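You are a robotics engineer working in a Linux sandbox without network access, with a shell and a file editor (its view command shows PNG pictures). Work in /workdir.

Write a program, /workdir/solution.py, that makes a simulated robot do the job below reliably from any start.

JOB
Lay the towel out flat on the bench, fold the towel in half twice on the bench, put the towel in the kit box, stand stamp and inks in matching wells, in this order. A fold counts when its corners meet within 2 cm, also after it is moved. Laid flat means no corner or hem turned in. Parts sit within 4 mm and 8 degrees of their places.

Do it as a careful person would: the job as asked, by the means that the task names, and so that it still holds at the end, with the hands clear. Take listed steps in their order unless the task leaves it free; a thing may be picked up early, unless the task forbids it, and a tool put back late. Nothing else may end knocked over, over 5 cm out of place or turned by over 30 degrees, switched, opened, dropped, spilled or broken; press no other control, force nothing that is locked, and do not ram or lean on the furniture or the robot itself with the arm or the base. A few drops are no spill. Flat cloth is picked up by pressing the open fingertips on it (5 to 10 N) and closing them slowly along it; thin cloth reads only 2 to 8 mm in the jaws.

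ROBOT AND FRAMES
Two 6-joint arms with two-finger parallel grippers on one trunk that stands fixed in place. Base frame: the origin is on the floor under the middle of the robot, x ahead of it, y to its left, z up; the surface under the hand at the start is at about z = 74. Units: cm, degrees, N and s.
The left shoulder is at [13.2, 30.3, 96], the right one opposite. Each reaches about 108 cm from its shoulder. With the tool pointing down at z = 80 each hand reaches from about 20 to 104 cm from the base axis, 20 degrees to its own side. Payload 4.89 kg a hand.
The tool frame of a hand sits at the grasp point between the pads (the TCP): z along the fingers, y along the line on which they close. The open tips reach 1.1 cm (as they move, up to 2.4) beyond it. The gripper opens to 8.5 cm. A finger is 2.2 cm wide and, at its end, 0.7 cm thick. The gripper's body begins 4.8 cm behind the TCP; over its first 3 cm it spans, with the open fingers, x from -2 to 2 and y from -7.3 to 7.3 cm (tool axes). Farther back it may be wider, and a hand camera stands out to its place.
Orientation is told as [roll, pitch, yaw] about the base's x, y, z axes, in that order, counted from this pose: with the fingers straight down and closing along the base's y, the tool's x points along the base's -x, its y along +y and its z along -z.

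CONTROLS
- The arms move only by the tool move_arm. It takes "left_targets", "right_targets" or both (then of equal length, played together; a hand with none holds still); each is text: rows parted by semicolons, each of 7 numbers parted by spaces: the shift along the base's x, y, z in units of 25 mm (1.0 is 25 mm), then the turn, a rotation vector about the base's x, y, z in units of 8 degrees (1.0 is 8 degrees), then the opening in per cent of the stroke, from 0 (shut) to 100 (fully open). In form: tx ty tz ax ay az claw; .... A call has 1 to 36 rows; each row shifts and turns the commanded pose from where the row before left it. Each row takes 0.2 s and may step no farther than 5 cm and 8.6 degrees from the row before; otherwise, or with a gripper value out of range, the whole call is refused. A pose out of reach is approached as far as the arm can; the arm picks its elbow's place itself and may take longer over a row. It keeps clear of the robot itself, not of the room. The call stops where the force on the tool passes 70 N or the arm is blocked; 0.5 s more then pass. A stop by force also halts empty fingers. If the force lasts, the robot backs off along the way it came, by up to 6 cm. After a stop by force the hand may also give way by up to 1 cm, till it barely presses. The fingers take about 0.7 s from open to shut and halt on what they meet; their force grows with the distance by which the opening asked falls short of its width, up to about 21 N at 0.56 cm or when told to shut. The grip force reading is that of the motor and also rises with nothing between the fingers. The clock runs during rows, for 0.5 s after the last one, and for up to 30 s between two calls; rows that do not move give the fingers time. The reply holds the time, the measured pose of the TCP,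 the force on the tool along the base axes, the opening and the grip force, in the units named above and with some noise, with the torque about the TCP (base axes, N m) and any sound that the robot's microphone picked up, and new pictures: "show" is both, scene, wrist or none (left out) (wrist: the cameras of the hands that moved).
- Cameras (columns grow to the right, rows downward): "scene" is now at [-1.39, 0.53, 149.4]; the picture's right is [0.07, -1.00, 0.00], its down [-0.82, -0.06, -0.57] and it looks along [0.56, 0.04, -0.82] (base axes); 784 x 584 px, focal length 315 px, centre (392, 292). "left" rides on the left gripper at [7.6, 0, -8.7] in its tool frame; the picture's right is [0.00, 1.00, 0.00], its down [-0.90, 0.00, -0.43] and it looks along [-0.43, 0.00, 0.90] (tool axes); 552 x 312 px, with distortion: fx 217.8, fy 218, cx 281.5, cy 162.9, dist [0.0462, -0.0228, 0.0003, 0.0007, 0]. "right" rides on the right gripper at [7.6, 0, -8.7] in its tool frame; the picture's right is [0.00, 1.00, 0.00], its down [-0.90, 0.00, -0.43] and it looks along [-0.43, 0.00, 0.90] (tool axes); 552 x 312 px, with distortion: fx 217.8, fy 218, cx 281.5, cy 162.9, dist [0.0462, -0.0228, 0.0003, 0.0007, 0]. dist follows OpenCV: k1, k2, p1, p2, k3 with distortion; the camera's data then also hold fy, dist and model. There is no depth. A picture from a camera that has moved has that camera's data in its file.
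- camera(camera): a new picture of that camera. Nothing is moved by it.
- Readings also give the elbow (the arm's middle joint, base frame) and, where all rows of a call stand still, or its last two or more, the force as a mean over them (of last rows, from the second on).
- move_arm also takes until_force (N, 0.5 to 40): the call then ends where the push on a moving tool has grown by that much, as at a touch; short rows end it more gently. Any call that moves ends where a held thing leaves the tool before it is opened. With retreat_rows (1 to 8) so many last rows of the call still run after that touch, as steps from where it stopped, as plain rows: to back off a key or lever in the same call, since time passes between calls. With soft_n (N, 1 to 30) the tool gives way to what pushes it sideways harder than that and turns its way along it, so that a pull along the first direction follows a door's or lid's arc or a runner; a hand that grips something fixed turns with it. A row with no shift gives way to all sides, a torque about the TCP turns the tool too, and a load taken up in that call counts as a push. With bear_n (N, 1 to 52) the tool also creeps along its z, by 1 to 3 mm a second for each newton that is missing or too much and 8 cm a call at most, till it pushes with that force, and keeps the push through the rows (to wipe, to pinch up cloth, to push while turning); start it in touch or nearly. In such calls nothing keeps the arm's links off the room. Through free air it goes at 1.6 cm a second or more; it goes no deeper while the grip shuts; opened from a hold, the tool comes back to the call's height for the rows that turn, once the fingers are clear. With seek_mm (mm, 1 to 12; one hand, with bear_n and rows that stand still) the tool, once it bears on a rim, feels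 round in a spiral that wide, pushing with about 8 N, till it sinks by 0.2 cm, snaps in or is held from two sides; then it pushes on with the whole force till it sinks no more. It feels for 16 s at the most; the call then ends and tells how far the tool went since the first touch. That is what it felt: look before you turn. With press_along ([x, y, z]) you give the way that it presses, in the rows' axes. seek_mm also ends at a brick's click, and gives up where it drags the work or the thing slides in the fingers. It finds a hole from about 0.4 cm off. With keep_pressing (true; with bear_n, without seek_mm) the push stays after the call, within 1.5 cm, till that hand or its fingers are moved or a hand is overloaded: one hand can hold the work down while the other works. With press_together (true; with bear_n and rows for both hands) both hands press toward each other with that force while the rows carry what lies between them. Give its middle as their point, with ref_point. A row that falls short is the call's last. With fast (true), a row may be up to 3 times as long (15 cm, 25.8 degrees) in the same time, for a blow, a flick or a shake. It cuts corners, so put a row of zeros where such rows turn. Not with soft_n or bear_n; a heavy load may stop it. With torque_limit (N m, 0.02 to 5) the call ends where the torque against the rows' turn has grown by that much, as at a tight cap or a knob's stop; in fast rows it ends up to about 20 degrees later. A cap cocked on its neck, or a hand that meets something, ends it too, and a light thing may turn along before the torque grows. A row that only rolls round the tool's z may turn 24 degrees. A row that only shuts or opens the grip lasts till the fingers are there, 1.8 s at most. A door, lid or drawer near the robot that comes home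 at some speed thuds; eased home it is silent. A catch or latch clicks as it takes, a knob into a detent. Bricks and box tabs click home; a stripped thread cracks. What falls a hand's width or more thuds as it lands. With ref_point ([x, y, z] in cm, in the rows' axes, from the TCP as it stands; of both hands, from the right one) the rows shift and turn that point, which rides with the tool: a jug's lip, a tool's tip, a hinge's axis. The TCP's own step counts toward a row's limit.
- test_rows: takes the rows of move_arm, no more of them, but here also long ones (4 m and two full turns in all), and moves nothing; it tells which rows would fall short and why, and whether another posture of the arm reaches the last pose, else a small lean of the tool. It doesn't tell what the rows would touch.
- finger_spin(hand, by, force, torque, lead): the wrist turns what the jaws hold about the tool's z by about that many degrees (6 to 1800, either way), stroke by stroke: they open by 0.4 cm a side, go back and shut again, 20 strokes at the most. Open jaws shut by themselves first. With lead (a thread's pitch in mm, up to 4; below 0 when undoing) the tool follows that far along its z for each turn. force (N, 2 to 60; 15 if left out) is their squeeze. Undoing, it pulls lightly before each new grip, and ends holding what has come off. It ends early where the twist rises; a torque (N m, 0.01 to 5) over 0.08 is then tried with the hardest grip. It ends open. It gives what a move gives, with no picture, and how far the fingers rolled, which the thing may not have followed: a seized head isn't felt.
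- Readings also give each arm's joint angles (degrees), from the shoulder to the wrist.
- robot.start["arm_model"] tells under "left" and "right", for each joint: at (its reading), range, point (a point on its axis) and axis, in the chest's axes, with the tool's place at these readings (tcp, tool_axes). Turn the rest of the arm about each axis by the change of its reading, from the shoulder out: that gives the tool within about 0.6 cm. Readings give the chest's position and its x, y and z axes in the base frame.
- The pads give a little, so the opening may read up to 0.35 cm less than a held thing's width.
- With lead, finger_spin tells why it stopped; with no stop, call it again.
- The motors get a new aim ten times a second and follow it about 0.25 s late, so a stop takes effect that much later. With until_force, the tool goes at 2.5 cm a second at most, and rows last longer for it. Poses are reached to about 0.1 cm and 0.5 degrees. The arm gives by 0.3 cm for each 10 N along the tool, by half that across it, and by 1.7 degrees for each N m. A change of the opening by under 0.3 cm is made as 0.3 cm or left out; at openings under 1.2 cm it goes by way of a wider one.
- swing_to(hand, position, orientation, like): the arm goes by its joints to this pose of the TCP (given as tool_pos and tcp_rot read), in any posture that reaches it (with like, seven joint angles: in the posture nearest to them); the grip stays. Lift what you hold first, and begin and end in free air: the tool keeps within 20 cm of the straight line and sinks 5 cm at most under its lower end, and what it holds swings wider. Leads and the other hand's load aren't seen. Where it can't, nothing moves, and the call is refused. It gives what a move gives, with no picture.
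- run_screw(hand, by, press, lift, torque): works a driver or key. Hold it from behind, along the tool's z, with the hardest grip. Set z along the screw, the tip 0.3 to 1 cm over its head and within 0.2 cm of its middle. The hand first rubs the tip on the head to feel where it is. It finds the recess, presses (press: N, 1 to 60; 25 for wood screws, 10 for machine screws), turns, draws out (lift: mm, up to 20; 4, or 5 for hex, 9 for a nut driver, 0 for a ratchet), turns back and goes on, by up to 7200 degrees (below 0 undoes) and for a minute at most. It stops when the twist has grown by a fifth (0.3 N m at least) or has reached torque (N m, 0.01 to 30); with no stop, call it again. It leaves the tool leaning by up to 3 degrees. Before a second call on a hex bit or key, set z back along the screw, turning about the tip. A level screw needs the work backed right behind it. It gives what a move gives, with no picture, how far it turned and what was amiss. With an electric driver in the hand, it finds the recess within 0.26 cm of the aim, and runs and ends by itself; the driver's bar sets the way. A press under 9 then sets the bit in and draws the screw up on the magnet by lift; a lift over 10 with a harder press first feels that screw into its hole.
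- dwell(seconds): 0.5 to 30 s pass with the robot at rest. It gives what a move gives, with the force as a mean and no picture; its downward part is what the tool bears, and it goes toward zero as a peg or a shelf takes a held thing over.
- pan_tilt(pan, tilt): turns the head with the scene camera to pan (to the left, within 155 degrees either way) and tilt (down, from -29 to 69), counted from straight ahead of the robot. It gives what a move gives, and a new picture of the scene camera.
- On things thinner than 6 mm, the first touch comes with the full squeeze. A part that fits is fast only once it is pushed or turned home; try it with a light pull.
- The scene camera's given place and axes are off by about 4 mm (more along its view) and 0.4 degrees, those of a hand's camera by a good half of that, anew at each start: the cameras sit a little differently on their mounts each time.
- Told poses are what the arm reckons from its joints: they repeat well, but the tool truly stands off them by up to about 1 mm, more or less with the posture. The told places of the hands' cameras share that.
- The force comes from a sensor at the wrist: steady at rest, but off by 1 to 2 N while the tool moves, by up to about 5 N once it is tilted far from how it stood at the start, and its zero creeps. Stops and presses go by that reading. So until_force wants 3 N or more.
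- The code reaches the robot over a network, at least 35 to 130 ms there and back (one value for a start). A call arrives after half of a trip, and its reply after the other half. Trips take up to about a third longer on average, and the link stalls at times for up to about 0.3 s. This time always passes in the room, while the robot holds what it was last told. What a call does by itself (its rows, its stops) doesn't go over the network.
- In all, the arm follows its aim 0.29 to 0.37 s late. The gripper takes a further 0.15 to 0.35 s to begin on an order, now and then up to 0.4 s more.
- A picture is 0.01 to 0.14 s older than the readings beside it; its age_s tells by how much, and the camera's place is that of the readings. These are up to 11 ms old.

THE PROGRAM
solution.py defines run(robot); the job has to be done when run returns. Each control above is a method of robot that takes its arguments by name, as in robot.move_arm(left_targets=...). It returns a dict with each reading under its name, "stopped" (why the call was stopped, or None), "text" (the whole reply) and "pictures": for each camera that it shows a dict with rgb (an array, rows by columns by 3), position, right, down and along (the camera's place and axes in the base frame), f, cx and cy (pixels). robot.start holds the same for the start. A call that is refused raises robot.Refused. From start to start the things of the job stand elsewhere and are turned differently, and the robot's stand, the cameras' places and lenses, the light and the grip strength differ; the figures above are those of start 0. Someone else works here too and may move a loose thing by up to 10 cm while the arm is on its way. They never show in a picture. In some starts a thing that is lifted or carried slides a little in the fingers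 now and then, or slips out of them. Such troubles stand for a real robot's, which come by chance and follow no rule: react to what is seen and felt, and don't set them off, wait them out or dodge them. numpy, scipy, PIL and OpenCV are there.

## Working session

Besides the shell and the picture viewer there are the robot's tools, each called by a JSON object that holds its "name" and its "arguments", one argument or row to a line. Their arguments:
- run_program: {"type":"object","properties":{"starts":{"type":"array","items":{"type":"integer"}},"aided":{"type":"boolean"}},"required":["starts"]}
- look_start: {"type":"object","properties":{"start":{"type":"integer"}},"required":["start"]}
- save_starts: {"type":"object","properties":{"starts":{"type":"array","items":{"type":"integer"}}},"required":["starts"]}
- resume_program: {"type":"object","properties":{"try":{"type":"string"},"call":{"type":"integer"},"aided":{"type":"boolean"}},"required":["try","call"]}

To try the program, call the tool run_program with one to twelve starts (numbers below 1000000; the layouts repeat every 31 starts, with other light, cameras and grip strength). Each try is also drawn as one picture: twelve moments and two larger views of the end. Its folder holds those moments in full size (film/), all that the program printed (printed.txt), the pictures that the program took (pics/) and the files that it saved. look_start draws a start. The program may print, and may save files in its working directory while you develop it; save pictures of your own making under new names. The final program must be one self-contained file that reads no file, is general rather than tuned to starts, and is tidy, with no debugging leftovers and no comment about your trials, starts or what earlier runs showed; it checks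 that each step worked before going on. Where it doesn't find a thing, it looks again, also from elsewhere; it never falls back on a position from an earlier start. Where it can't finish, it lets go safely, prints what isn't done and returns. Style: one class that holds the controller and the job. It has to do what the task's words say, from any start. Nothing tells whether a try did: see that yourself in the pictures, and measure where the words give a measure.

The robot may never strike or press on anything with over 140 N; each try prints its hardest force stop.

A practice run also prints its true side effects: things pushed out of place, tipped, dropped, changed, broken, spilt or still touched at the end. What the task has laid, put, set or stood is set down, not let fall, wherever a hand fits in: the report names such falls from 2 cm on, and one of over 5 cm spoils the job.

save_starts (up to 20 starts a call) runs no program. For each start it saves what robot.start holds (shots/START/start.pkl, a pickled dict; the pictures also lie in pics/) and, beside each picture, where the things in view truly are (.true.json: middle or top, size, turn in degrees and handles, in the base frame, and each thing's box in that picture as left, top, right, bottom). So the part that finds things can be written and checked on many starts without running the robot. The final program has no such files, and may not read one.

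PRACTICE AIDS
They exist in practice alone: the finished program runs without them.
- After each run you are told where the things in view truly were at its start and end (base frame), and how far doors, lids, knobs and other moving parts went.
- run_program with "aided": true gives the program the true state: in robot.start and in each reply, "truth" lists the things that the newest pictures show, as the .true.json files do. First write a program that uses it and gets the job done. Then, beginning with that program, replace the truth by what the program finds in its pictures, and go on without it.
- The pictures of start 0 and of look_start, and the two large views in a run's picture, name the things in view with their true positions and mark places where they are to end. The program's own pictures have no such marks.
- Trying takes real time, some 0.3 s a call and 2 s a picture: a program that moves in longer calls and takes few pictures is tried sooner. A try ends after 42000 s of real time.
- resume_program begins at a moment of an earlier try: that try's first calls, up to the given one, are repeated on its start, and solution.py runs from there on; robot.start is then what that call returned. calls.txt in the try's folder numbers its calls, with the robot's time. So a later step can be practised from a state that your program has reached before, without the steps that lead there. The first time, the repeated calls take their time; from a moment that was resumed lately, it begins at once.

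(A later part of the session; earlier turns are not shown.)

```bash
cd /workdir && cat dev/sm.py | head -30; grep -h ">> K bx\|>> K f2.see" runs/104_start{67,87,88,62}/log.txt | cut -c1-170; cat tmp/r_pat.py | head -30
```

```text
import sys,glob,re
# compact summary of a run: one line a cycle
for d in sorted(glob.glob('runs/%s_*'%sys.argv[1]),key=lambda d:int(d.split('start')[1])):
    s=int(d.split('start')[1]); o='%d(%d)'%(s,s%31); P=''
    for l in open(d+'/log.txt'):
        w=l.split()
        if l.startswith('>> FLAT'): o+='\n  %s t%s'%(w[2],w[3])
        elif l.startswith('>> PLAN'): o+=' |'+w[2][0]
        elif l.startswith('>> K') and w[2].endswith('see'): o+=' '+l.split('|')[1].strip()
        elif l.startswith('>> ERR'): o+=' ERR '+' '.join(w[2:])[:60]
        elif l.startswith('>> PART'): P+=' '+(w[2][0]+'%d'%(int(w[4])-int(w[3]))+'(%.1f)'%max(abs(float(w[8])),abs(float(w[9]))) if w[6]=='ok' else ' '.join(w[2:]))
        elif 'Error' in l: o+=' EXC '+l[:70].strip()
    print(o+('\n  '+P if P else ''))
>> K f2.see 144 len -0.1 -0.1  0.1 -1.5 out  0.2 -0.7  0.7  1.0 at 20.1 17.0 z  0.0  0.1  0.0  1.6 | 2.3/2.7 | top 2.1 w 8.47 1.75
>> K bx.pin 153 len -0.1 -0.0  0.0 -1.6 out  0.2 -0.7  0.7  1.0 at 19.8 16.8 z  0.0  0.1  0.0  1.6 | 2.3/2.8 | top 2.8 w 0.49 0.38
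>> K bx.hang 155 len  1.3  0.0  0.0 -2.3 out -1.0 -0.3  0.3  1.0 at 21.1 16.8 | 3.5/5.0 | top 29.0 w 0.49 0.38
>> K bx.see 162 len  0.4 -0.1  0.1 -2.1 out -0.3 -0.2  0.2  0.4 at 19.7 17.7 z  0.5  0.5  0.6  2.3 | 2.6/3.2 | top 3.1 w 1.75 8.5
>> K f2.see 137 len -1.4  0.0  0.0 -0.8 out  1.0 -0.1  0.1 -0.0 at 20.8 16.6 z  0.0  0.0  0.6  1.3 | 1.8/1.8 | top 1.8 w 8.5 1.79
>> K bx.pin 146 len -1.5  0.0 -0.0 -0.8 out  1.0 -0.1  0.1 -0.0 at 21.1 16.8 z  0.0  0.0  0.6  1.4 | 1.9/1.9 | top 2.0 w 0.82 0.43
>> K bx.hang 149 len -0.5  0.0 -0.0 -2.0 out -0.1  0.1 -0.1  1.3 at 22.7 16.6 | 3.0/3.3 | top 28.1 w 0.7 0.39
>> K bx.see 156 len -0.7  0.0  0.0 -1.0 out  0.0 -0.1  0.1  0.2 at 21.7 17.2 z  0.5  0.5  1.0  1.9 | 1.0/1.7 | top 2.4 w 1.83 8.5
>> K f2.see 259 len -0.8  0.4 -0.4 -0.1 out  0.8 -0.5  0.5  0.3 at 19.6 16.0 z  0.0  0.5  0.4  0.5 | 1.8/1.8 | top 2.5 w 8.52 1.8
>> K bx.pin 268 len -0.8  0.4 -0.4 -0.1 out  0.8 -0.5  0.5  0.3 at 20.0 16.7 z  0.0  0.5  0.4  0.5 | 1.8/1.9 | top 2.6 w 0.68 1.21
>> K bx.hang 270 len  0.1  0.1 -0.1 -1.8 out  1.2  0.3 -0.3  0.4 at 22.0 15.6 | 3.5/3.5 | top 27.5 w 0.41 1.21
>> K bx.see 278 len -0.6  0.1 -0.1 -1.5 out  1.0  0.2 -0.2  1.5 at 21.8 16.0 z  0.5  1.4  1.3  0.7 | 2.3/2.3 | top 3.2 w 8.52 1.8
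>> K f2.see 167 len -2.9 -0.2  0.2  0.1 out  2.1  1.2 -1.2 -0.8 at 19.4 17.8 z  0.0  0.0  0.6  1.4 | 4.5/4.5 | top 2.3 w 8.51 1.75
>> K bx.pin 177 len -2.7 -0.1  0.1 -0.1 out  2.1  1.2 -1.2 -0.9 at 20.5 16.5 z  0.0  0.0  0.6  1.5 | 4.3/4.4 | top 2.6 w 0.65 0.72
>> K bx.hang 180 len -0.8  0.3 -0.3 -1.0 out  1.2  1.2 -1.2 -1.8 at 21.9 16.5 | 4.7/4.7 | top 28.4 w 0.3 0.3
>> K bx.see 188 len -1.3 -0.2  0.2  0.0 out  1.3  1.2 -1.2 -1.4 at 19.9 17.8 z  0.5  0.5  1.2  2.2 | 3.0/3.4 | top 3.2 w 8.51 1.82
OPS=''
@resumed
def run(j):
    j.limit=5000; T0=time.time()
    way=j.toward(90.6); hem=np.array([way[1],-way[0]]); A=np.array([[*way,0],[*hem,0],[0,0,1]]); O=np.array([*j.pose('left')[:2]+way-2.2*hem,74.1]); order=[2,1,0,3]; H='right'
    W=lambda x,y:O[:2]+x*way+y*hem
    def C(): return ((np.array(j.truth['towel']['own_corners'])-O)@A.T)[order]
    def K(tag):
        k=C(); F=lambda v:' '.join('%.1f'%x for x in v); D=k[:,None]-k[None]
        print(tag,j.n,'x',F(k[:,0]),'y',F(k[:,1]),'z',F(k[:,2]),'gap %.1f/%.1f'%(np.linalg.norm(D[...,:2],axis=2).max(),np.linalg.norm(D,axis=2).max()),'top %.1f'%(j.truth['towel']['top_z']-74),j.width(H))
    def free():
        j.move({H:[j.raised(j.pose(H),7)]},step=2.5); K('free')
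    def look():
        k=C().mean(0); j.travel({H:j.at(W(k[0]+3,k[1]-3),74+12,180)},over=80,opening=8.5); j.picture(H)
    def down(p,yaw,op):
        yaw=90+j.wrap(yaw-90,180); P=j.at(p,74,yaw); j.opening[H]=op; j.move({H:[j.shifted(j.pose(H),z=80),j.shifted(P,z=80),j.shifted(P,z=76-(op>3))]}); j.move({H:[j.shifted(P,z=72)]},step=.4,ease=1,until_force=3.5); return j.pose(H)
    def up(): j.move({H:[j.raised(j.pose(H),5)]})
    def slide(by,f=3): j.play({H:[j.shifted(j.pose(H),by)]},[max(3,int(np.linalg.norm(by)/.5))],bear_n=f)
    def pat_long(over=0.):
        k=C(); y0=k[:,1].max()+1.5; down(W(k[:,0].max()+1.2,y0),j.heading(hem)+90,0); slide((k[:,1].min()+.7-over-y0)*hem); K(' long'); slide(2*hem); up(); K('long')
    def pat_short(over=0.):
        k=C(); x0=k[:,0].min()-1.5; down(W(x0,k[:,1].min()-1.2),j.heading(way)+90,0); slide((k[:,0].max()-.7+over-x0)*way); K(' short'); slide(-2*way); up(); K('short')
    def squeeze(h,to,lift=0):
        k=C(); m=(k[:,:2].max(0)+k[:,:2].min(0))/2; u=j.unit(m); p=m-(h-1.1)*u; out=u[0]*way+u[1]*hem
        down(W(*p),j.heading(out),8.0); j.stroke({H:0*way},to,4,(2,9,3)); K(' squeezed'); j.picture(H)
        if lift:
            P=j.pose(H); j.move({H:[j.shifted(j.raised(P,lift),-.15*lift*out)]},step=2); K(' lifted'); j.picture('scene'); j.move({H:[j.raised(P,.3)]},step=1.5); K(' lowered')
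        j.stroke({H:0*way},7.5,2,(1,5,2)); up(); K('opened')
    def press(x,y,by=(0,0),f=10):
        down(W(x,y),90,0); slide(by[0]*way+by[1]*hem+1e-3,f); K(' pressed'); up(); K('press %s'%((x,y,by),))
```

```bash
cd /workdir && for r in runs/09[0-9]* runs/10[0-3]*; do echo "$r $(grep -h "^RUCK=\|; RUCK=" $r/*.py 2>/dev/null | tail -1 | cut -c1-200)"; grep -h "K f2.hang\|K f2.see\|K bx" $r/printed.txt | cut -c1-150; done 2>/dev/null | head -70
```

```text
runs/090_start25 
runs/091_start25 
K f2.hang 21 r  2.1  1.0 -1.0 -2.1 t -0.2 -1.7  1.4  0.5 at 18.7 15.3 | 5.7/6.9 | top 27.7 w 0.45 0.49
K f2.see 31 r  1.1  0.7 -0.8 -1.0 t -1.0 -2.1  1.4  1.8 at 17.1 18.2 z  0.0  1.2  0.0  0.1 | 4.2/4.3 | top 2.3 w 8.5 1.78
K bx.pin 38 r  0.9  0.3 -0.5 -0.6 t -1.2 -2.1  1.5  1.8 at 21.0 16.7 z  0.0  1.2  0.0  0.1 | 4.0/4.1 | top 2.4 w 0.63 0.63
K bx.hang 41 r  1.3  1.0 -1.1 -1.2 t -0.5 -1.4  0.6  1.2 at 22.1 17.4 | 5.6/6.4 | top 28.6 w 0.56 0.49
K bx.see 48 r  1.1  1.1 -1.1 -1.1 t -0.5 -1.2  0.6  1.0 at 21.3 18.3 z  0.5  1.4  0.8  0.9 | 3.0/3.1 | top 2.3 w 1.85 8.5
runs/092_start25 
K f2.hang 17 r -0.8 -0.3  1.1  0.0 t  0.8 -0.1 -3.4  2.7 at 20.0 18.1 | 6.4/6.5 | top 27.3 w 0.28 0.77
K f2.see 27 r -2.0 -0.3  1.9  0.5 t  2.2 -0.8 -3.6  2.2 at 18.5 19.0 z  0.0  0.4  0.0  0.0 | 7.0/7.0 | top 3.6 w 8.47 1.85
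K bx.pin 34 r -1.7 -0.4  1.3  0.8 t  2.4 -0.7 -3.8  2.1 at 21.0 16.3 z  0.0  0.4  0.0  0.0 | 6.9/6.9 | top 2.4 w 0.35 0.03
runs/093_start25 OPS='quick(j,strip())'; RUCK='both(); to(3,2); pic(); to(10,5,1.3); pic(); to(10,5,1.3,4.); pic(); to(10,3.5,1.6); pic(); shut()'
K f2.hang 24 r  0.4  0.4  0.3 -1.0 t  0.8 -0.9  0.7 -0.6 at 19.2 16.7 | 2.9/2.9 | top 27.3 w 0.38 0.38
K f2.see 29 r -1.8  0.6  0.7  0.5 t  0.9 -0.8 -0.1  0.1 at 17.0 21.1 z  0.0  0.0  0.1  0.8 | 2.9/2.9 | top 1.9 w 1.78 1.78
runs/094_start25 OPS='quick(j,j.changed(strip(),sense=-1))'; RUCK='both(); to(3,2); to(10,5,1.3); to(10,4.2,1.4,3.); shut()'
K f2.hang 19 r  0.3  0.3  0.2 -0.7 t  1.7 -0.9 -0.1 -0.6 at 19.9 17.4 | 3.1/3.1 | top 26.9 w 0.38 0.35
K f2.see 24 r -1.0  0.3  0.7 -0.0 t  2.7 -1.5 -1.1 -0.1 at 19.5 19.6 z  0.0  0.0  0.1  0.7 | 4.4/4.4 | top 2.9 w 1.78 1.85
runs/095_start25 OPS='quick(j,j.changed(strip(),sense=-1))'; RUCK='both(); to(3,3)'
K f2.hang 17 r  0.7  0.2 -1.8  0.9 t  3.7 -1.4 -4.2  1.8 at 22.7 14.7 | 16.0/16.2 | top 25.5 w 1.05 0.38
K f2.see 26 r -0.1 -2.4  2.0  0.5 t  4.4 -0.1 -5.3  1.0 at 22.1 16.2 z  0.0  0.0  0.0  0.0 | 17.3/17.3 | top 3.4 w 1.85 1.75
runs/096_start25 OFF=.38; OPS='quick(j,dab(j,j.changed(strip(),sense=-1)))'; RUCK='both(); to(6,6); to(3.2,3.2); to(3.2,1.8,0,2.8); shut()'
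K f2.hang 34 r  0.3 -0.0 -0.1 -0.2 t  0.5 -0.6 -0.1  0.2 at 21.0 18.5 | 3.4/3.4 | top 26.3 w 0.49 0.38
K f2.see 43 r -0.4  0.0  0.2  0.2 t  0.5 -0.6 -0.3  0.4 at 20.7 18.9 z  0.0  0.0  0.1  0.2 | 1.2/1.2 | top 1.9 w 1.85 1.78
runs/097_start25 OFF=0; OPS='quick(j,dab(j,j.changed(strip(),sense=-(j.key[-3:]=="110"))))'; RUCK='both(); to(6,6); to(3.2,3.2); to(3.2,1.8,0,2.8); shut()'
K f2.hang 30 r -0.8  0.6  0.1  0.1 t  0.4 -0.4 -0.2  0.3 at 20.4 19.0 | 3.3/3.4 | top 26.8 w 0.38 0.38
K f2.see 35 r -1.0  0.2  0.4  0.3 t  1.5 -1.1 -0.5  0.1 at 20.1 19.2 z  0.0  0.0  0.0  0.2 | 2.8/2.8 | top 2.9 w 1.78 1.78
runs/098_start11 OFF=0; OPS='quick(j,dab(j,j.changed(strip(),sense=-(j.key[-3:]=="110"))))'; RUCK='both(); to(6,6); to(3.2,3.2); to(3.2,1.8,0,2.8); shut()'
K f2.hang 28 r -0.4  0.4 -0.1  0.1 t  0.6 -0.3 -0.6  0.3 at 21.0 18.1 | 1.8/1.9 | top 26.3 w 0.46 0.46
K f2.see 33 r -1.0  0.2  0.3  0.4 t  1.1 -0.3 -0.9  0.0 at 20.1 18.8 z  0.2  0.0  0.0  0.2 | 2.4/2.4 | top 2.0 w 1.82 1.79
runs/099_start11 
K f2.hang 26 r -0.5  0.5  0.1 -0.1 t  0.9 -0.7 -0.6  0.4 at 20.7 18.4 | 2.3/2.4 | top 26.6 w 0.3 0.42
K f2.see 39 r -0.9  0.4  0.4  0.2 t  1.5 -0.8 -0.5 -0.2 at 21.1 19.2 z  0.3  0.0  0.0  0.7 | 2.6/2.6 | top 1.8 w 1.82 1.79
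runs/100_start11 OPS='quick(j,strip())'; RUCK='both(); pic(); to(6,6); pic(); to(3.2,3.2); pic(); spread(4.5,7); pic(); to(3.2,1.8); pic(); shut(); pic()'
runs/101_start11 OPS='c=strip(); c.drop-=1.7; quick(j,c)'; RUCK='both(8.0); pic(); to(6,6); pic()'
K f2.hang 24 len -0.9  0.1 -0.1 -0.4 out  0.1 -0.7  0.7  1.0 at 21.0 15.5 | 2.0/2.1 | top 24.8 w 0.46 0.46
K f2.see 27 len -1.6  0.0 -0.0 -0.3 out  0.4 -0.6  0.6  0.9 at 20.7 16.1 z  0.2  0.0  0.0  0.4 | 1.9/1.9 | top 4.7 w 0.46 0.46
runs/102_start25 OPS='c=strip(); c.drop-=1.7; edge(j,c)'; RUCK='both(8.0); to(6,6)'
K f2.hang 25 len -3.0 -0.5  0.5 -1.8 out  6.9 -0.7  0.7  6.8 at 22.5 10.0 | 8.7/8.7 | top 25.0 w 0.45 1.05
K f2.see 26 len -4.4 -0.2  0.2 -2.9 out  6.7 -0.2  0.2  7.0 at 23.7  9.9 z  0.0  0.2  0.0  0.0 | 10.0/10.0 | top 4.8 w 0.38 1.01
K f2.see 28 len -4.4 -0.2  0.2 -2.9 out  6.7 -0.2  0.2  7.0 at 23.7  9.9 z  0.0  0.3  0.0  0.0 | 10.0/10.0 | top 3.3 w 1.78 1.78
runs/103_start25 OPS='c=strip(); c.drop-=1.7; edge(j,c)'; RUCK='both(8.0); to(4,4); to(2,2); clear(); pic(); to(6,6)'
K f2.hang 42 len -0.5  0.5 -0.5  0.2 out  1.3 -0.2  0.2  0.4 at 19.9 16.7 | 3.2/3.3 | top 25.5 w 0.49 0.49
K f2.see 43 len -0.8  0.4 -0.4 -0.1 out  1.0 -0.2  0.2  0.2 at 19.3 17.3 z  0.0  0.2  0.3  0.4 | 1.7/1.7 | top 5.2 w 0.49 0.49
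K f2.see 45 len -0.8  0.4 -0.4 -0.1 out  1.0 -0.2  0.2  0.2 at 19.3 17.3 z  0.0  0.2  0.3  0.3 | 1.7/1.7 | top 2.9 w 1.75 1.78
```

```bash
cd /workdir && cp -r src src_bak_104 && cat > tmp/e1.py <<'EOF'
import sys; sys.path.insert(0,'dev')
from ed import sub, method
F='src/60_fold.py'
method(F,'pinch_ruck','''    def pinch_ruck(self, poses, way):
        """Pinch up both layers of a halved towel.

        At the open side a pinch takes in more of the upper layer than of the lower.  So the
        hand there grips anew, on the ruck that the other one holds up.
        """
        for opening in (RIDGE_OPENING, RIDGE_OPENING + 1, RIDGE_OPENING + 2):
            self.pinch_ridge({hand: pose for hand, pose in poses.items() if hand not in self.holding()}, way, opening)
            if len(self.holding()) == 2:
                break
        for height in (6.0, 3.2):
            self.carry({hand: [self.shifted(pose, z=BENCH_Z + height)] for hand, pose in poses.items()}, step=1.2)
        astray = [max(HANDS, key=lambda hand: poses[hand][:2] @ self.leftward(way))]
        for height in (1.8, 1.3, 0.8, 1.8, 0.8):
            for hand in astray:
                self.set_jaws([hand], 2.8)
                self.go({hand: [self.shifted(poses[hand], z=BENCH_Z + height)]}, step=1.2)
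                self.set_jaws([hand], 0.0)
            astray = [hand for hand in HANDS if not FOURFOLD < self.width(hand) < WEDGED]
        if astray:
            raise RuntimeError("a hand has not got hold of both layers")
''')
method(F,'press_fold','''    def press_strip(self, crease):
        """Dab along the strip's folded side, so that it stays sharp."""
        way = self.toward(crease.heading % 180)
        middle = crease.middle + (crease.span / 2 + GRIP_INSET - DAB_INSET) * self.toward(crease.heading - 90)
        for along in DABS:
            self.dab({hand: middle + (along + SIDE[hand] * 11.6) * way for hand in HANDS}, way, 0.08)

    def press_pad(self, crease, closed):
        """Dab along the last crease and then along the closed side; that draws the layers level."""
        ahead = self.toward(crease.heading)
        half_width = crease.span / 2 + GRIP_INSET
        corner = crease.middle + (CREASE_BITES[4] - DAB_INSET) * ahead + (half_width - DAB_INSET) * closed
        for way, length in ((-closed, PAD_SHORT), (-ahead, PAD_LONG)):
            spots = corner + np.outer(np.arange(length - 7, 3, -2.2)[::-1], way)
            hand = min(HANDS, key=lambda hand: sum(
                min((stand.cost for stand in self.dabbing_stands(hand, spot, way, 0.0)), default=200) for spot in spots))
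            for spot in spots:
                self.dab({hand: spot}, way, PAD_THICKNESS - 0.1)
            self.lift([hand], 5)
            self.pressed()

    def pressed(self):
        pass

    def dab(self, spots, way, height):
        """Press the cloth down to a height with the open fingertips, round a spot for each hand."""
        stands = self.cheapest({hand: list(self.dabbing_stands(hand, spot, way, height))
                                for hand, spot in spots.items()}, WIDE_OPENING)
        if stands is None:
            return
        if any(abs(stand.pose - self.pose(hand)).max() > 7.5 for hand, stand in stands.items()):
            self.travel({hand: self.raised(stand.pose, 2.6) for hand, stand in stands.items()}, opening=WIDE_OPENING)
        self.play({hand: [self.shifted(self.pose(hand), z=stand.pose[2] + 2.6),
                          *(self.raised(stand.pose, by) for by in (2.6, 0.6, 0, 0))]
                   for hand, stand in stands.items()}, [1, 2, 1, 1, 2])
''')
sub(F,"def dabbing_stands(self, hand, point, way):","def dabbing_stands(self, hand, point, way, height):")
sub(F,"* upright + 0.08","* upright + height")
sub(F,"self.dab({hand: middle + (along + SIDE[hand] * 11.6) * way for hand in HANDS}, way, 0.08)\n","self.dab({hand: middle + (along + SIDE[hand] * 11.6) * way for hand in HANDS}, way, 0.08)\n        self.lift(HANDS, 5)\n")
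sub(F,"self.press_fold(crease)","self.press_strip(crease)")
sub(F,"berth = self.lift_and_lay(self.crease_of(shape, self.site.angle, 1), self.pinch_ridge)","plan = self.lift_and_lay(self.crease_of(shape, self.site.angle, 1), self.pinch_ridge)")
sub(F,"crease = self.crease_of(shape, berth.heading + 90, 2)","crease = self.crease_of(shape, plan.berth.heading + 90, 2)")
method(F,'fold_across','''    def fold_across(self, crease):
        """Fold the strip in half.  Gives the crease to carry it by."""
        plan = self.lift_and_lay(crease, self.pinch_ruck)
        crease = self.crease_of(self.checked(self.find_towel(36), PAD_LONG, ROUGH_TOLERANCE), plan.berth.heading, 4)
        self.press_pad(crease, self.toward(crease.heading - 90 * plan.sense))
        return self.crease_of(self.checked(self.find_towel(36), PAD_LONG, PAD_TOLERANCE), crease.heading, 4)
''')
sub(F,"on the handiest berth, which is given back.","on the handiest berth.  Gives the plan followed.")
sub(F,"        return plan.berth\n","        return plan\n")
sub(F,"spans = np.linalg.norm([own, own - run * way], axis=2)","spans = np.linalg.norm([own, own - (crease.drop + profile[0][1]) * way], axis=2)")
sub(F,"*0.6 * (spans - 32)","*0.6 * (spans - NEAREST_HOLD)")
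H='src/00_head.py'
sub(H,"CREASE_BITES = {1: 2.3, 2: 3.2, 4: 3.3}","CREASE_BITES = {1: 2.3, 2: 2.6, 4: 3.3}")
sub(H,"TAUTNESS =","DAB_INSET = 1.3                 # of a dab from the edge of a fold\nTAUTNESS =")
sub(H,"ARM_GAP =","NEAREST_HOLD = 32.0             # a crease is carried no nearer to an arm's base\nARM_GAP =")
sub('src/10_arm.py',"return (joints.knuckle[0] > TRUNK_FRONT and self.comfortable(hand, pose, 0.9)\n","return (joints.knuckle[0] > TRUNK_FRONT and self.comfortable(hand, pose, 0.9)\n                and self.gap(joints.knuckle, self.arms[hand].base) > NEAREST_HOLD\n")
method('src/50_towel_hold.py','put_down','''    def put_down(self):
        """Lower whatever cloth is held onto the bench and take the hands away."""
        poses = {hand: self.pose(hand) for hand in self.holding()}
        if any(pose[2] > BENCH_Z + (20 if self.elbow_room(pose[:2]) > 22 else 5) for pose in poses.values()):
            self.heap(max(poses, key=self.width))
        elif poses:
            self.move({hand: [self.shifted(pose, z=BENCH_Z + 3)] for hand, pose in poses.items()}, step=3.0)
        self.set_jaws(HANDS, 3.0)
        self.move({hand: [self.risen(hand, BENCH_Z + 8)] for hand in HANDS})
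        self.shake_off(HANDS)

    def heap(self, hand):
        """Carry the towel in one hand to the nearest free part of the bench, and lower it there."""
        pose, points = self.risen(hand, BENCH_Z + 52), self.bench.grid.points[..., :2]
        cost = np.linalg.norm(points - pose[:2], axis=2)
        cost += 9 * np.maximum(16 - np.minimum(self.bench.clear, self.bench.inside), 0)
        for arm in (self.arms["left"], self.arms[hand]):
            cost += 9 * np.maximum(abs(np.linalg.norm(points - arm.base[:2], axis=2) - 65) - 25, 0)
        self.towel_near = points.reshape(-1, 2)[cost.argmin()]
        path = [pose, *(self.at(self.towel_near, z, pose[3]) for z in (pose[2], BENCH_Z + 4))]
        self.set_jaws([OTHER[hand]], STROKE)
        self.make_way(hand, path)
        self.move({hand: path}, step=3.0, ease=6)
''')
EOF
python3 tmp/e1.py && grep -n "def elbow_room" -A6 src/*.py && grep -n "def find_towel" -A32 src/40_towel_see.py && cat dev/harness.py | head -70
```

```text
Traceback (most recent call last):
  File "/workdir/tmp/e1.py", line 4, in <module>
    method(F,'pinch_ruck','''    def pinch_ruck(self, poses, way):
    ~~~~~~^^^^^^^^^^^^^^^^^^^^^^^^^^^^^^^^^^^^^^^^^^^^^^^^^^^^^^^^
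  File "/workdir/dev/ed.py", line 6, in method
    f='/workdir/src/'+f; s=open(f).read()
                           ~~~~^^^
FileNotFoundError: [Errno 2] No such file or directory: '/workdir/src/src/60_fold.py'
```

```bash
cd /workdir && sed -i "s#'src/#'#g" tmp/e1.py && python3 tmp/e1.py && grep -n "def elbow_room" -A4 src/*.py | cut -d- -f3- && cat src/40_towel_see.py && cat dev/harness.py | cut -c1-220 | head -60
```

```text
src/30_survey.py:174:    def elbow_room(self, points):
        """How far a point on the bench is from other things, or from slipping off its edge."""
        return np.minimum(self.clearance(points), self.on_bench(points) + 1.2)

    def footing(self, points):
    # ------------------------------------------------------------------ seeing the towel

    def cloth_layers(self, picture):
        """The picture repainted in three layers: what is not wood, what surely is, and the stripes."""
        rgb = cv2.GaussianBlur(picture.rgb, (0, 0), 0.9)
        warmth = self.warmth(rgb)
        calm = cv2.GaussianBlur(warmth, (0, 0), 1.0)
        wood = ndimage.binary_erosion(calm > WOOD_WARMTH - 0.11)
        seeds = np.int32(wood + 2 * ndimage.binary_erosion(calm < WOOD_WARMTH - 0.28))
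        relief = np.dstack([100 + 350 * warmth, 120 * np.log(rgb[..., 2] + 30) - 430, 0 * warmth])
        labels = cv2.watershed(np.uint8(np.clip(relief, 0, 255)), seeds)[1:-1, 1:-1]
        cloth = np.pad((labels == 2) + 0.5 * (labels < 0), 1, mode="edge")
        layers = np.float32(np.dstack([cloth, wood, np.log(picture.rgb[..., 0] + 10)]))
        return self.changed(picture, rgb=layers)

    def silhouette(self, pictures, near, half, cell):
        """The towel's outline from above, and where it runs out of sight; None if it isn't seen."""
        grid = self.grid_around(near, half, cell, BENCH_Z + 0.25)
        inside = self.on_bench(grid.points)
        cloth, weights, weave = 0.0, 0.0, 0.0
        for picture in pictures:
            layers, valid = self.sample(self.cloth_layers(picture), grid.points)
            top = np.uint8(inside > 3.5)
            wood = cv2.findNonZero(np.uint8(valid & (layers[..., 1] > 0.5) & (inside > -4)))
            if wood is not None:
                cv2.fillConvexPoly(top, cv2.convexHull(wood), 1)
            ray = grid.points - picture.position
            weight = valid * ray[..., 2] ** 4 / (ray ** 2).sum(axis=2) ** 4
            cloth += weight * layers[..., 0] * top
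            weights += weight
            weave += weight * self.weave_of(layers, cell)
        mask = ndimage.binary_fill_holes(self.largest(self.tidied(cloth > 0.5 * weights, 1, 1)))
        area = mask.sum() * cell ** 2
        if area < 0.7 * half:
            return None
        contour = max(cv2.findContours(np.uint8(mask), cv2.RETR_EXTERNAL, cv2.CHAIN_APPROX_NONE)[0],
                      key=len)[:, 0, ::-1]
        outline = self.evened(grid.origin + cell * contour)
        unseen = np.pad(weights[1:-1, 1:-1] == 0, 1, constant_values=True)
        unseen = np.float32(ndimage.binary_dilation(unseen, iterations=4))
        return SimpleNamespace(outline=outline, cut=self.read(grid, unseen, outline) > 0, area=area,
                               centre=grid.points[mask][:, :2].mean(axis=0), grid=grid,
                               pictures=pictures,
                               weave=ndimage.gaussian_filter(weave, 1.5 / cell))

    def weave_of(self, layers, cell):
        """Which way the stripes run, as complex numbers whose phase is four times their angle."""
        slope = np.dstack(np.gradient(cv2.GaussianBlur(layers[..., 2], (0, 0), 0.2 / cell))) @ [1, 1j]
        within = cv2.erode(np.uint8(layers[..., 0] > 0.5), self.disc(round(0.9 / cell)))
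        return within * abs(slope) * np.exp(4j * np.angle(slope))

    def runs_with_weave(self, shape, start, end):
        """Near 1 if the stripes beside a line follow it all the way, as by an uncovered hem."""
        line, aside = np.linspace(start, end, 24)[3:-3], self.leftward(self.unit(end - start))
        weave = self.read(shape.grid, shape.weave, [line + 2.5 * aside, line - 2.5 * aside])
        agreement = weave * np.exp(-4j * np.radians(self.heading(end - start)))
        return float((agreement.real / (abs(weave) + 0.03 * abs(weave).max() + 1e-30)).mean(axis=1).max())

    @staticmethod
    def evened(contour):
        """A closed contour, smoothed, running anticlockwise in even steps."""
        if cv2.contourArea(np.float32(contour), oriented=True) < 0:
            contour = contour[::-1]
        contour = ndimage.gaussian_filter1d(contour, 1.0, axis=0, mode="wrap")
        contour = np.vstack([contour, contour[0]])
        way = np.concatenate([[0], np.cumsum(np.linalg.norm(np.diff(contour, axis=0), axis=1))])
        steps = np.arange(0, way[-1], OUTLINE_STEP)
        return np.column_stack([np.interp(steps, way, column) for column in contour.T])

    def tips_of(self, shape):
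        """The points of an outline, each with its outward way and how like a corner it is."""
        def arms(length):
            count = round(length / OUTLINE_STEP)
            return (self.unit(np.roll(shape.outline, sign * count, axis=0) - shape.outline)
                    for sign in (1, -1))

        def angles(length):
            back, on = arms(length)
            return np.degrees(np.arctan2(*back.T[::-1]) - np.arctan2(*on.T[::-1])) % 360

        angle = (angles(1.4) + angles(3.0)) / 2
        out = self.unit(np.subtract(*arms(3.0)) @ [[0, 1], [-1, 0]])
        span = round(5 / OUTLINE_STEP)
        peaks = ((angle == ndimage.minimum_filter1d(angle, span, mode="wrap")) & (angle < 160)
                 & ~ndimage.maximum_filter1d(shape.cut, span, mode="wrap"))
        return [SimpleNamespace(point=shape.outline[i], out=out[i], angle=angle[i], hem=None,
                                blunt=np.clip((0.6 * angle[i] + 0.4 * wide - 100) / 25, 0, 3))
                for i, wide in zip(np.flatnonzero(peaks), angles(8.0)[peaks])]

    def look_at(self, target, distance, yaws=(-90, 0, 90)):
        """A picture of a place on the bench, by the left hand unless that is far from it."""
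        spans = {hand: self.gap(target, self.arms[hand].base) for hand in HANDS}
        hand = "left" if 30 < spans["left"] < max(85, spans["right"] + 8) else "right"
        self.travel({hand: self.viewpoint(hand, target, distance, yaws)}, opening=STROKE)
        return self.picture(hand)

    def find_towel(self, distance=52):
        """The whole outline of the towel, from as many pictures as that takes."""
        near = self.towel_near
        for _ in range(2):
            pictures, target = [], near + [0.0, (distance - 36) / 2]
            for _ in range(4):
                pictures.append(self.look_at(target, distance))
                shape = self.silhouette(pictures, near, 55, 0.15)
                if shape is None or shape.cut.sum() < 4:
                    break
                hidden = shape.outline[shape.cut]
                worst = max(hidden, key=lambda p: min(self.gap(p, one.position) for one in pictures))
                target = 0.7 * worst + 0.3 * shape.centre
            if shape is not None:
                self.towel_near = shape.centre
                return shape
            near = self.map_room().towel
        raise RuntimeError("the towel was not found")

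    def overhead(self, hand, point, yaw):
        """The pose whose camera stands straight above a point, or as nearly as the arm allows."""
        outward = self.unit(point - self.arms[hand].base[:2])
        for strain in range(50):
            pose = self.at(point, 0.0, yaw, 3 * min(strain, 12) * outward)
            pose[:3] = np.append(point - max(strain - 12, 0) * outward, BENCH_Z + 25)
            pose[:3] -= self.turn_of(pose).apply(CAMERA_MOUNT)
            if self.posture(hand, pose).spare > 1.2:
                break
        return pose

    def scan(self, shape):
        """An outline seen anew from above its corners, where raised cloth can't hide a gap."""
        pictures, hands_at = [], self.pose("left")[:2] + self.pose("right")[:2]
        for pair in sorted(self.corners_of(shape).values(),
                           key=lambda pair: self.gap(pair["left"].point + pair["right"].point, hands_at)):
            self.travel({hand: self.overhead(hand, corner.point + corner.aside, self.site.angle - 90 * SIDE[hand])
                         for hand, corner in pair.items()}, opening=STROKE)
            pictures += map(self.picture, HANDS)
        seen = self.silhouette(pictures, shape.centre, 40, 0.1)
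        if seen and not seen.cut.any():
            return seen
        shape = self.find_towel()
        return self.silhouette(pictures + shape.pictures, shape.centre, 40, 0.1) or shape

    def box_round(self, shape):
        """The rectangle along an outline's sides, anticlockwise from far left, and its flaws."""
        outline = shape.outline
        rough = self.evened_corners(cv2.boxPoints(cv2.minAreaRect(np.float32(outline))))
        sides = []
        for start, end in zip(rough, np.roll(rough, -1, axis=0)):
            along = self.unit(end - start)
            way, depth = ((outline - start) @ np.column_stack([along, self.leftward(along)])).T
            own = outline[(way > 3) & (way < self.gap(start, end) - 3) & (depth < depth.max() / 2)]
            if len(own) < 10:
                return None
            sides.append(cv2.fitLine(np.float32(own), cv2.DIST_HUBER, 0.2, 0.01, 0.01).reshape(2, 2))
        corners = np.array([self.crossing(sides[i - 1], sides[i]) for i in range(4)])
        far_left = (corners - shape.centre) @ (self.site.ahead + self.site.left)
        corners = np.roll(corners, -far_left.argmax(), axis=0)
        strays = [cv2.pointPolygonTest(np.float32(corners), tuple(point), True) for point in outline]
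        return SimpleNamespace(
            corners=corners, sides=np.linalg.norm(np.roll(corners, -1, axis=0) - corners, axis=1),
            missing=np.array([np.linalg.norm(outline - corner, axis=1).min() for corner in corners]),
            stray=np.abs(strays).max())

    @staticmethod
    def evened_corners(corners):
        return corners if cv2.contourArea(corners, oriented=True) > 0 else corners[::-1]

    @staticmethod
    def crossing(first, second):
        """Where two lines, each a direction and a point, meet."""
        way = np.linalg.lstsq(np.column_stack([first[0], -second[0]]), second[1] - first[1],
                              rcond=None)[0]
        return np.array(first[1] + way[0] * first[0], float)

    def corners_of(self, shape):
        """The corners of the rectangle round an outline, as tips by side and by hand."""
        box, corners = self.box_round(shape), {NEAR: {}, FAR: {}}
        if box is None:
            raise RuntimeError("the towel has lost its shape")
        for rank, (side, hand) in enumerate(((FAR, "left"), (NEAR, "left"),
                                             (NEAR, "right"), (FAR, "right"))):
            before, point, after = box.corners[(rank + np.arange(-1, 2)) % 4]
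            aside, ahead = self.unit(point - np.roll([before, after], rank, axis=0))
            corners[side][hand] = SimpleNamespace(point=point, aside=aside, ahead=ahead,
                                                  out=self.unit(aside + ahead), hem=None,
                                                  size=box.missing[rank])
        return corners

    def misfit(self, shape, deep, wide):
        """How far an outline is from a rectangle of this size on the site: in sides, in corners."""
        box = self.box_round(shape)
        if box is None:
            return np.inf, np.inf
        return abs(box.sides - [deep, wide, deep, wide]).max(), max(box.stray, box.missing.max())


import builtins, pickle, time, sys, traceback
np.set_printoptions(precision=1, suppress=True, linewidth=200)
def log(*a):
    with open('log.txt','a') as f: builtins.print(*a,file=f)
def r1(v): return np.round(np.asarray(v,float),1).tolist()
class Dev(KitJob):
    def __init__(self, robot):
        super().__init__(robot); self.n=0; self.truth={}; self.t0=time.time(); self.note(robot.start,'start')
    def note(self,r,control):
        for t in r.get('truth') or []: self.truth[t['name']+('_top' if 'top' in t else '')]=t
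        with open('states.pkl','ab') as f: pickle.dump((self.n,control,{k:v for k,v in self.state.items() if k not in('pictures','truth')},dict(self.truth),dict(self.mount_error)),f)
    limit=1000
    def call(self, control, **kw):
        if self.state['time']-self.robot.start['time']>self.limit: raise TimeoutError('late')
        names=[f.name for f in traceback.extract_stack()[:-1] if f.name not in('call','send','move','go','run','<module>','<dictcomp>','<listcomp>','picture','wrapper') and hasattr(self,f.name)]
        try: r=super().call(control,**kw)
        except self.robot.Refused as e:
            log('REFUSED',control,'/'.join(names),str(e)[:200]); raise
        self.n+=1; self.note(r,control); s=self.state
        hands=[h for h in HANDS if h+'_targets' in kw]
        log(f"{self.n} t{s['time']:.0f} r{time.time()-self.t0:.0f}",'/'.join(names[-3:]),kw.get('camera',''),*[f"{h[0]}{r1(self.pose(h))} F{r1(s[h+'_force'])} w{s[h+'_grip_width']}".replace(', ',',') for h in hands],(r.g
        if 'seek_mm' in kw: log('   ',[l for l in r['text'].split('\n') if 'touch' in l or 'felt' in l or 'drag' in l])
        if getattr(self,'watch',None) and hands: t=self.truth[self.watch]; log('      ',t['centre'],t['yaw'],t['tilt'],self.truth['kit box']['centre'],self.truth['kit box']['yaw'],np.round(self.pose('right'),2).tolist(),
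        return r
    def tw(self,tag=''):
        t=self.truth.get('towel')
        if t: log('   TOWEL',tag,str(t['own_corners']).replace(', ',','),t['lies_open'],t['top_z'])
    def keep(self,name,obj):
        pickle.dump(obj,open(name+'.pkl','wb'))
def guarded(f):
    def run(robot):
        j=Dev(robot)
        try: f(j)
        except Exception: log(traceback.format_exc()); print('EXC',traceback.format_exc().split(chr(10))[-2][-90:])
    return run
def traced(name):
    f=getattr(KitJob,name)
    def wrapper(self,*a,**k):
        self.keep('ctx%03d'%self.n,{x:v for x,v in vars(self).items() if x in('bench','box','box_home','parts','site','towel_near','mount_error','done','laid','wood_seen')}) if name in('find_towel',) else None
        n0=self.n
        try: r=f(self,*a,**k)
        except RuntimeError as e: log('>>',name,'FAILED at',self.n,str(e)[:90]); raise
        if name in('find_towel','scan'):
            b=self.box_round(r); t=self.truth.get('towel',{})
            if b and t and r.area>1400:
                K=np.array(t['own_corners']); W=self.unit(np.roll(b.corners,-1,0)-b.corners); o=[]
                for i,c in enumerate(b.corners):
                    k=K[np.linalg.norm(K[:,:2]-c,axis=1).argmin()]; o.append(r1([(k[:2]-c)@W[i],-(k[:2]-c)@W[i-1],k[2]-74.1,b.missing[i]]))
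                log('>> CORN',name,self.n,str(o).replace(' ',''))
            log('>> SEEN',self.n,'area',round(r.area/16.27),'true',t.get('lies_open'),*([b.sides,b.missing,round(b.stray,1)] if b else []),'Z',*([np.array(t['own_corners'])[:,2]-74.1,np.linalg.norm(np.diff(np.array(t['ow
            self.draw(r,f'v{self.n:03d}')
        elif name=='pinch':
            K=np.array(self.truth['towel']['own_corners']) if 'towel' in self.truth else np.zeros((1,3)); out=[]
            for h,g in a[0].items():
                d=K-self.pose(h)[:3]; i=np.linalg.norm(d,axis=1).argmin()
                out+=[h[0],'w',self.width(h),'c%d'%i,np.array([d[i,:2]@g.out,d[i,:2]@self.leftward(g.out),d[i,2]]),'lean',round(np.hypot(*g.pose[4:6])),'sl',round(getattr(g,'slant',0)),'sw',round(self.wrap(self.heading(g
            log('>> pinch',self.n,*out)
        elif name in('release','put_down'): self.tw()
        if name=='iron_at': log('>> SCOOP',n0,self.n,*[f"{h[0]} {r1(f.flaw.point)} {round(self.heading(f.out))} {f.flaw.size:.1f}".replace(', ',',') for h,f in a[0].items()],'passes',None)
```

```bash
cd /workdir && cat > dev/r.py <<'EOF'
OPS='j.box_towel(j.fold_across(strip()))'
_log=log
def log(*a):
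    _log(*a)
    if str(a[0])[:4] in('>> K','>> V','>> P'): print(' '.join(map(str,a))[3:])
@resumed
def run(j):
    j.limit=5000; T0=time.time(); j.picture('scene'); j.towel_near=np.array(j.truth['towel']['centre'][:2])
    if j.box_home is None: j.box_home=j.box.centre
    def strip():
        shape=j.find_towel(); j.inner=np.isin(range(4),INNER[j.key]); c=j.crease_of(shape,j.heading(shape.centre-C_(j)[:,:2].mean(0))+90,2)
        j.press_strip(c); return j.crease_of(j.scan_strip(shape,c),c.heading,2)
    exec(OPS,dict(globals(),**locals()))
INNER={'080_start25:110': [0, 1], '080_start13:276': [2, 3], '080_start11:119': [0, 1], '080_start5:112': [0, 1]}
EOF
echo "around('pressed',lambda j:K_(j,'dab'))" >> dev/gaps.py && dev/v.sh ""
```

```text
18:16:13
```

{"name": "resume_program", "arguments": {
  "try": "080_start25",
  "call": 110,
  "aided": true
}}

```text
start 25: the program ran to its end; ended at 450 s after 74 calls; force stops 0; side effects: none; picture: runs/105_start25/film.png
truly, at the start (base frame, cm): towel middle [76.7, 16.5, 76.3], its own corners [[73.8, 28.4, 74.1], [82.9, 17.0, 74.1], [65.1, 9.1, 74.1], [75.8, 28.2, 74.4]], 16% lying open; bench top [82.3, -39.5, 74.0], turned -90.0 degrees; kit box top [58.8, -31.2, 74.5], turned -90.0 degrees; dot stamp middle [60.2, -56.6, 77.6], turned 173.0 degrees; red ink pot middle [66.8, -57.3, 76.9], turned -97.0 degrees; yellow ink pot middle [53.7, -55.8, 76.9], turned -97.0 degrees; green ink pot middle [48.0, -56.3, 76.9], turned -50.0 degrees; blue ink pot middle [73.3, -58.1, 76.9], turned -97.0 degrees; kit box middle [58.8, -34.5, 75.8], turned -90.0 degrees; ink tray middle [60.2, -56.6, 74.5], turned -97.0 degrees
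truly, at the end (base frame, cm): towel middle [60.5, -32.3, 74.8], its own corners [[48.4, -39.0, 75.0], [48.3, -39.7, 75.0], [49.7, -41.3, 74.6], [49.2, -39.7, 75.4]], 28% lying open; bench top [82.3, -39.5, 74.0], turned -90.0 degrees; kit box top [58.8, -31.2, 74.5], turned -90.0 degrees; dot stamp middle [60.2, -56.6, 77.6], turned 173.0 degrees; red ink pot middle [66.8, -57.3, 76.9], turned -97.0 degrees; yellow ink pot middle [53.7, -55.8, 76.9], turned -97.0 degrees; green ink pot middle [48.0, -56.3, 76.9], turned -50.0 degrees; blue ink pot middle [73.3, -58.1, 76.9], turned -97.0 degrees; kit box middle [58.8, -34.5, 75.8], turned -90.0 degrees; ink tray middle [60.2, -56.6, 74.5], turned -97.0 degrees
PLAN brink [70.2, 10.3, 256.8]>[65,1,0] c1.6 sense -1/0 span 13.2 drop 21.6 [90,7,7,-30] [-90,-7,-7,-30]
K f2.start 18 len -0.3 -0.2  0.2  0.4 out  0.9  0.6 -0.6 -0.4 at 23.6 16.7 z  0.4  0.0  0.0  0.0 | 47.4/47.4 | top 0.9 w 8.5 8.5
K f2.hang 25 len -0.3  0.0  0.0  0.0 out  1.5  1.0 -1.0 -0.7 at  5.3 17.0 | 40.5/40.5 | top 7.0 w 0.32 0.45
K f2.pin 29 len -0.7 -0.3  0.3  0.4 out  1.5  1.0 -1.0 -0.6 at 20.0 17.0 z  0.3  0.0  0.0  0.1 | 40.2/40.2 | top 4.9 w 0.32 0.38
K f2.see 37 len -1.7  0.1 -0.1 -0.7 out  1.8  0.2 -0.2  0.5 at 20.6 18.7 z  0.0  0.2  0.3  0.4 | 2.6/2.6 | top 3.2 w 8.5 1.78
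V f2 37 sides 24.6 19.0 25.1 17.5 miss  0.4  0.4  1.5  0.1 stray 1.0 area 459 cut 0
K f2.dab 43 len -1.7  0.1 -0.1 -0.7 out  1.8  0.2 -0.2  0.5 at 20.6 18.7 z  0.0  0.2  0.3  0.4 | 2.6/2.6 | top 3.5 w 8.19 1.78
K f2.dab 53 len -1.7  0.1 -0.1 -0.7 out  1.8  0.2 -0.2  0.5 at 20.6 18.7 z  0.0  0.2  0.3  0.4 | 2.6/2.6 | top 1.5 w 8.19 8.22
K f2.see 56 len -1.7  0.1 -0.1 -0.7 out  1.8  0.2 -0.2  0.5 at 20.6 18.7 z  0.0  0.2  0.3  0.4 | 2.6/2.6 | top 1.5 w 8.5 8.22
V f2 56 sides 24.7 18.9 25.3 17.5 miss  0.5  0.3  1.6  0.1 stray 1.0 area 460 cut 0
PLAN wall [64.6, 1.2, 6.3]>[70,-31,0] c0.0 sense 1/1 span 13.8 drop 21.7 [-90,0,0,-10] [90,0,0,0]
K bx.pin 65 len -1.4  0.1 -0.1 -0.6 out  2.0  0.2 -0.2  0.6 at 21.0 16.6 z  0.0  0.2  0.4  0.4 | 2.5/2.5 | top 2.3 w 0.8 0.45
K bx.hang 67 len -0.9  0.4 -0.4 -1.4 out  2.3  0.4 -0.4  0.4 at 21.9 17.1 | 3.0/3.0 | top 29.2 w 0.35 0.45
K bx.see 74 len -1.4  0.1 -0.1 -0.9 out  1.9  0.4 -0.4  0.4 at 21.5 16.5 z  0.5  0.9  0.9  1.3 | 2.6/2.7 | top 3.3 w 1.78 8.5
V bx 74 sides 24.5 19.3 25.6 17.6 miss  0.2  0.4  1.5  0.3 stray 1.0 area 467 cut 0 depth -0.7
```

```bash
cd /workdir && cat dev/pad.py | head -30; ls runs/105_start25/pics | head -50 | tr '\n' ' '; sed -n '38,56p' <(grep -v "^>>" runs/105_start25/log.txt) | cut -c1-150
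```

```text
import sys; sys.path.insert(0,'dev')
from off import *
T=[]
for a in sys.argv[2:]:
    run,n=a.split(':'); j,p=replay(run,int(n)); t=j.truth['towel']; g=j.grid_around(t['centre'],17,.09,74.4+.5*(j.depth_in_box(np.array(t['centre']))>0))
    im=np.clip(j.sample(p,g.points)[0],0,255).astype(np.uint8)[::-1,::-1,::-1].copy()
    px=lambda p:tuple(int(round(v)) for v in (len(im)-1-(np.asarray(p)[:2]-g.origin)/g.cell)[::-1])
    for c in t['own_corners']: cv2.circle(im,px(c),2,(255,0,255))
    cv2.putText(im,a,(3,12),0,.45,(0,0,0)); T.append(im)
sheet(T,int(sys.argv[1]))
140_left.json 140_left.png 141_scene.json 141_scene.png 143_left.json 143_left.png 145_left.json 145_left.png 157_left.json 157_left.png 158_right.json 158_right.png 159_scene.json 159_scene.png 180_left.json 180_left.png 202_left.json 202_left.png 204_right.json 204_right.png 205_scene.json 205_scene.png 219_right.json 219_right.png 221_right.json 221_right.png 38 t356 r444 press_pad/dab/travel  l[66.0,5.7,75.7,-174.0,0.0,-0.1] F[-0.2,0.2,-0.4] w8.19 
39 t358 r453 press_pad/dab/play  l[65.9,5.7,73.2,-173.9,0.0,-0.2] F[0.5,0.4,1.4] w8.22 
40 t361 r466 press_pad/dab/play  l[66.3,3.5,73.2,-174.0,0.1,0.0] F[0.7,-0.5,3.3] w8.22 
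41 t363 r481 press_pad/dab/play  l[66.4,1.3,73.2,-173.5,0.3,0.4] F[-0.4,0.8,5.5] w8.29 
42 t365 r494 press_pad/dab/play  l[66.7,-0.8,73.2,-174.0,-0.2,-0.2] F[-0.7,0.2,5.5] w8.29 
43 t366 r500 fold_across/press_pad/lift  l[66.7,-0.8,77.9,-174.0,-0.3,-0.2] F[0.4,0.4,-1.3] w8.19 
44 t372 r504 dab/travel/make_way  l[47.9,55.9,100.0,-0.0,0.1,-0.1] F[0.0,-1.0,-0.7] w8.19 
45 t376 r506 press_pad/dab/travel  r[62.2,8.9,75.7,96.0,0.2,0.2] F[0.3,-0.1,0.5] w8.22 
46 t378 r512 press_pad/dab/play  r[62.2,8.8,73.1,96.5,0.1,-0.3] F[-0.1,-0.5,0.7] w8.22 
47 t380 r519 press_pad/dab/play  r[59.9,8.7,73.1,96.0,-0.2,-0.1] F[0.1,-0.5,1.1] w8.22 
48 t382 r528 press_pad/dab/play  r[57.8,8.3,73.1,96.4,0.0,0.0] F[-0.3,-0.4,1.6] w8.22 
49 t384 r540 press_pad/dab/play  r[55.6,8.2,73.1,96.4,-0.0,0.1] F[-0.6,-0.2,1.1] w8.22 
50 t386 r552 press_pad/dab/play  r[53.4,7.9,73.1,95.9,0.1,0.1] F[-0.3,-0.5,1.8] w8.22 
51 t388 r564 press_pad/dab/play  r[51.2,7.7,73.1,96.4,0.1,0.0] F[-0.2,0.2,1.6] w8.22 
52 t390 r575 press_pad/dab/play  r[49.0,7.4,73.2,95.9,-0.0,0.1] F[0.0,-0.4,3.5] w8.29 
53 t392 r581 fold_across/press_pad/lift  r[49.0,7.4,78.2,95.9,-0.1,0.1] F[0.1,-0.1,-0.3] w8.22 
54 t396 r583 look_at/travel/make_way  r[48.0,-38.0,100.0,0.2,-0.2,-0.0] F[0.2,0.3,0.4] w8.22 
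55 t400 r586 find_towel/look_at/travel  l[55.2,-2.0,98.6,-89.8,0.3,0.1] F[-0.3,0.2,-0.6] w8.5 
56 t400 r587 fold_across/find_towel/look_at left 
```

```bash
cd /workdir && sed -i 's/,17,.09,/,17,float(__import__("os").environ.get("CELL",.09)),/' dev/pad.py && python3 - <<'EOF'
import cv2,numpy as np
a=[cv2.resize(cv2.imread('runs/105_start25/pics/%d_left.png'%n)[50:280,150:420],None,fx=2.2,fy=2.2,interpolation=cv2.INTER_CUBIC) for n in(180,202)]
cv2.imwrite('tmp/a.png',np.hstack(a))
EOF
```

```text
(no output)
```

View /workdir/tmp/a.png

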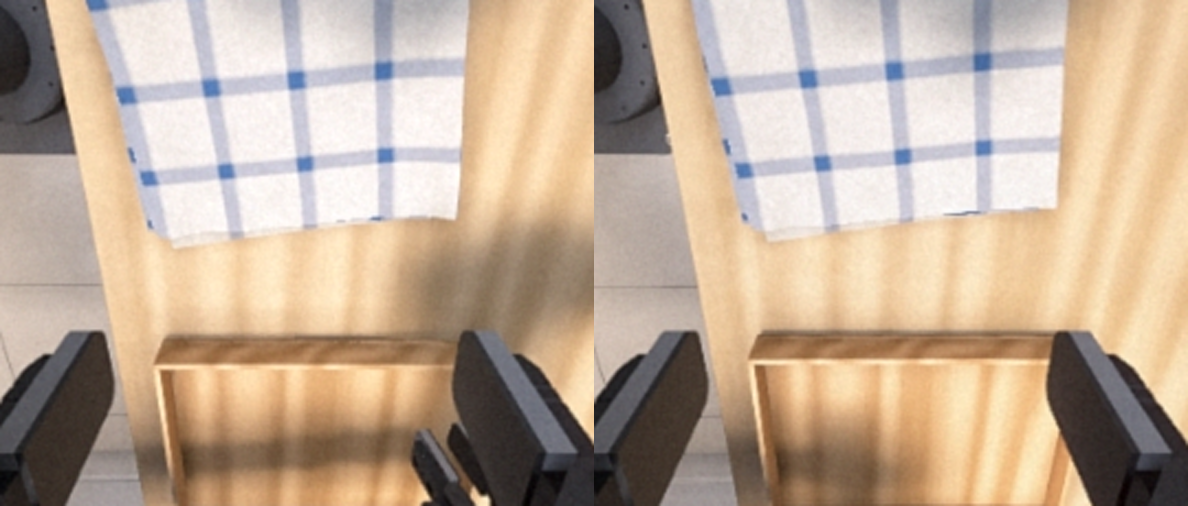

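```bash
cd /workdir && cat > dev/top.py <<'EOF'
# usage: top.py cell half cx cy z file...   rectified views of saved pictures
import sys,json,cv2,numpy as np
def rect(f,c,half,cell,z):
    d=json.load(open(f[:-4]+'.json')); im=cv2.imread(f); n=int(2*half/cell); u=(np.arange(n)-n/2)*cell
    P=np.dstack([c[0]-u[:,None]+0*u,c[1]-u+0*u[:,None],np.full((n,n),z)])-d['position']
    q=P@np.array([d['right'],d['down'],d['along']]).T; x,y=q[...,0]/q[...,2],q[...,1]/q[...,2]; k=d.get('dist',[0]*5); r=x*x+y*y; s=1+k[0]*r+k[1]*r*r
    return cv2.remap(im,np.float32(d['f']*x*s+d['cx']),np.float32(d.get('fy',d['f'])*y*s+d['cy']),cv2.INTER_CUBIC)
if __name__=='__main__':
    cell,half,x,y,z=map(float,sys.argv[1:6]); cv2.imwrite('tmp/a.png',np.hstack([rect(f,(x,y),half,cell,z) for f in sys.argv[6:]]))
EOF
python3 dev/top.py .055 15 55.5 0 74.3 runs/105_start25/pics/{180,202}_left.png
```

```text
(no output)
```

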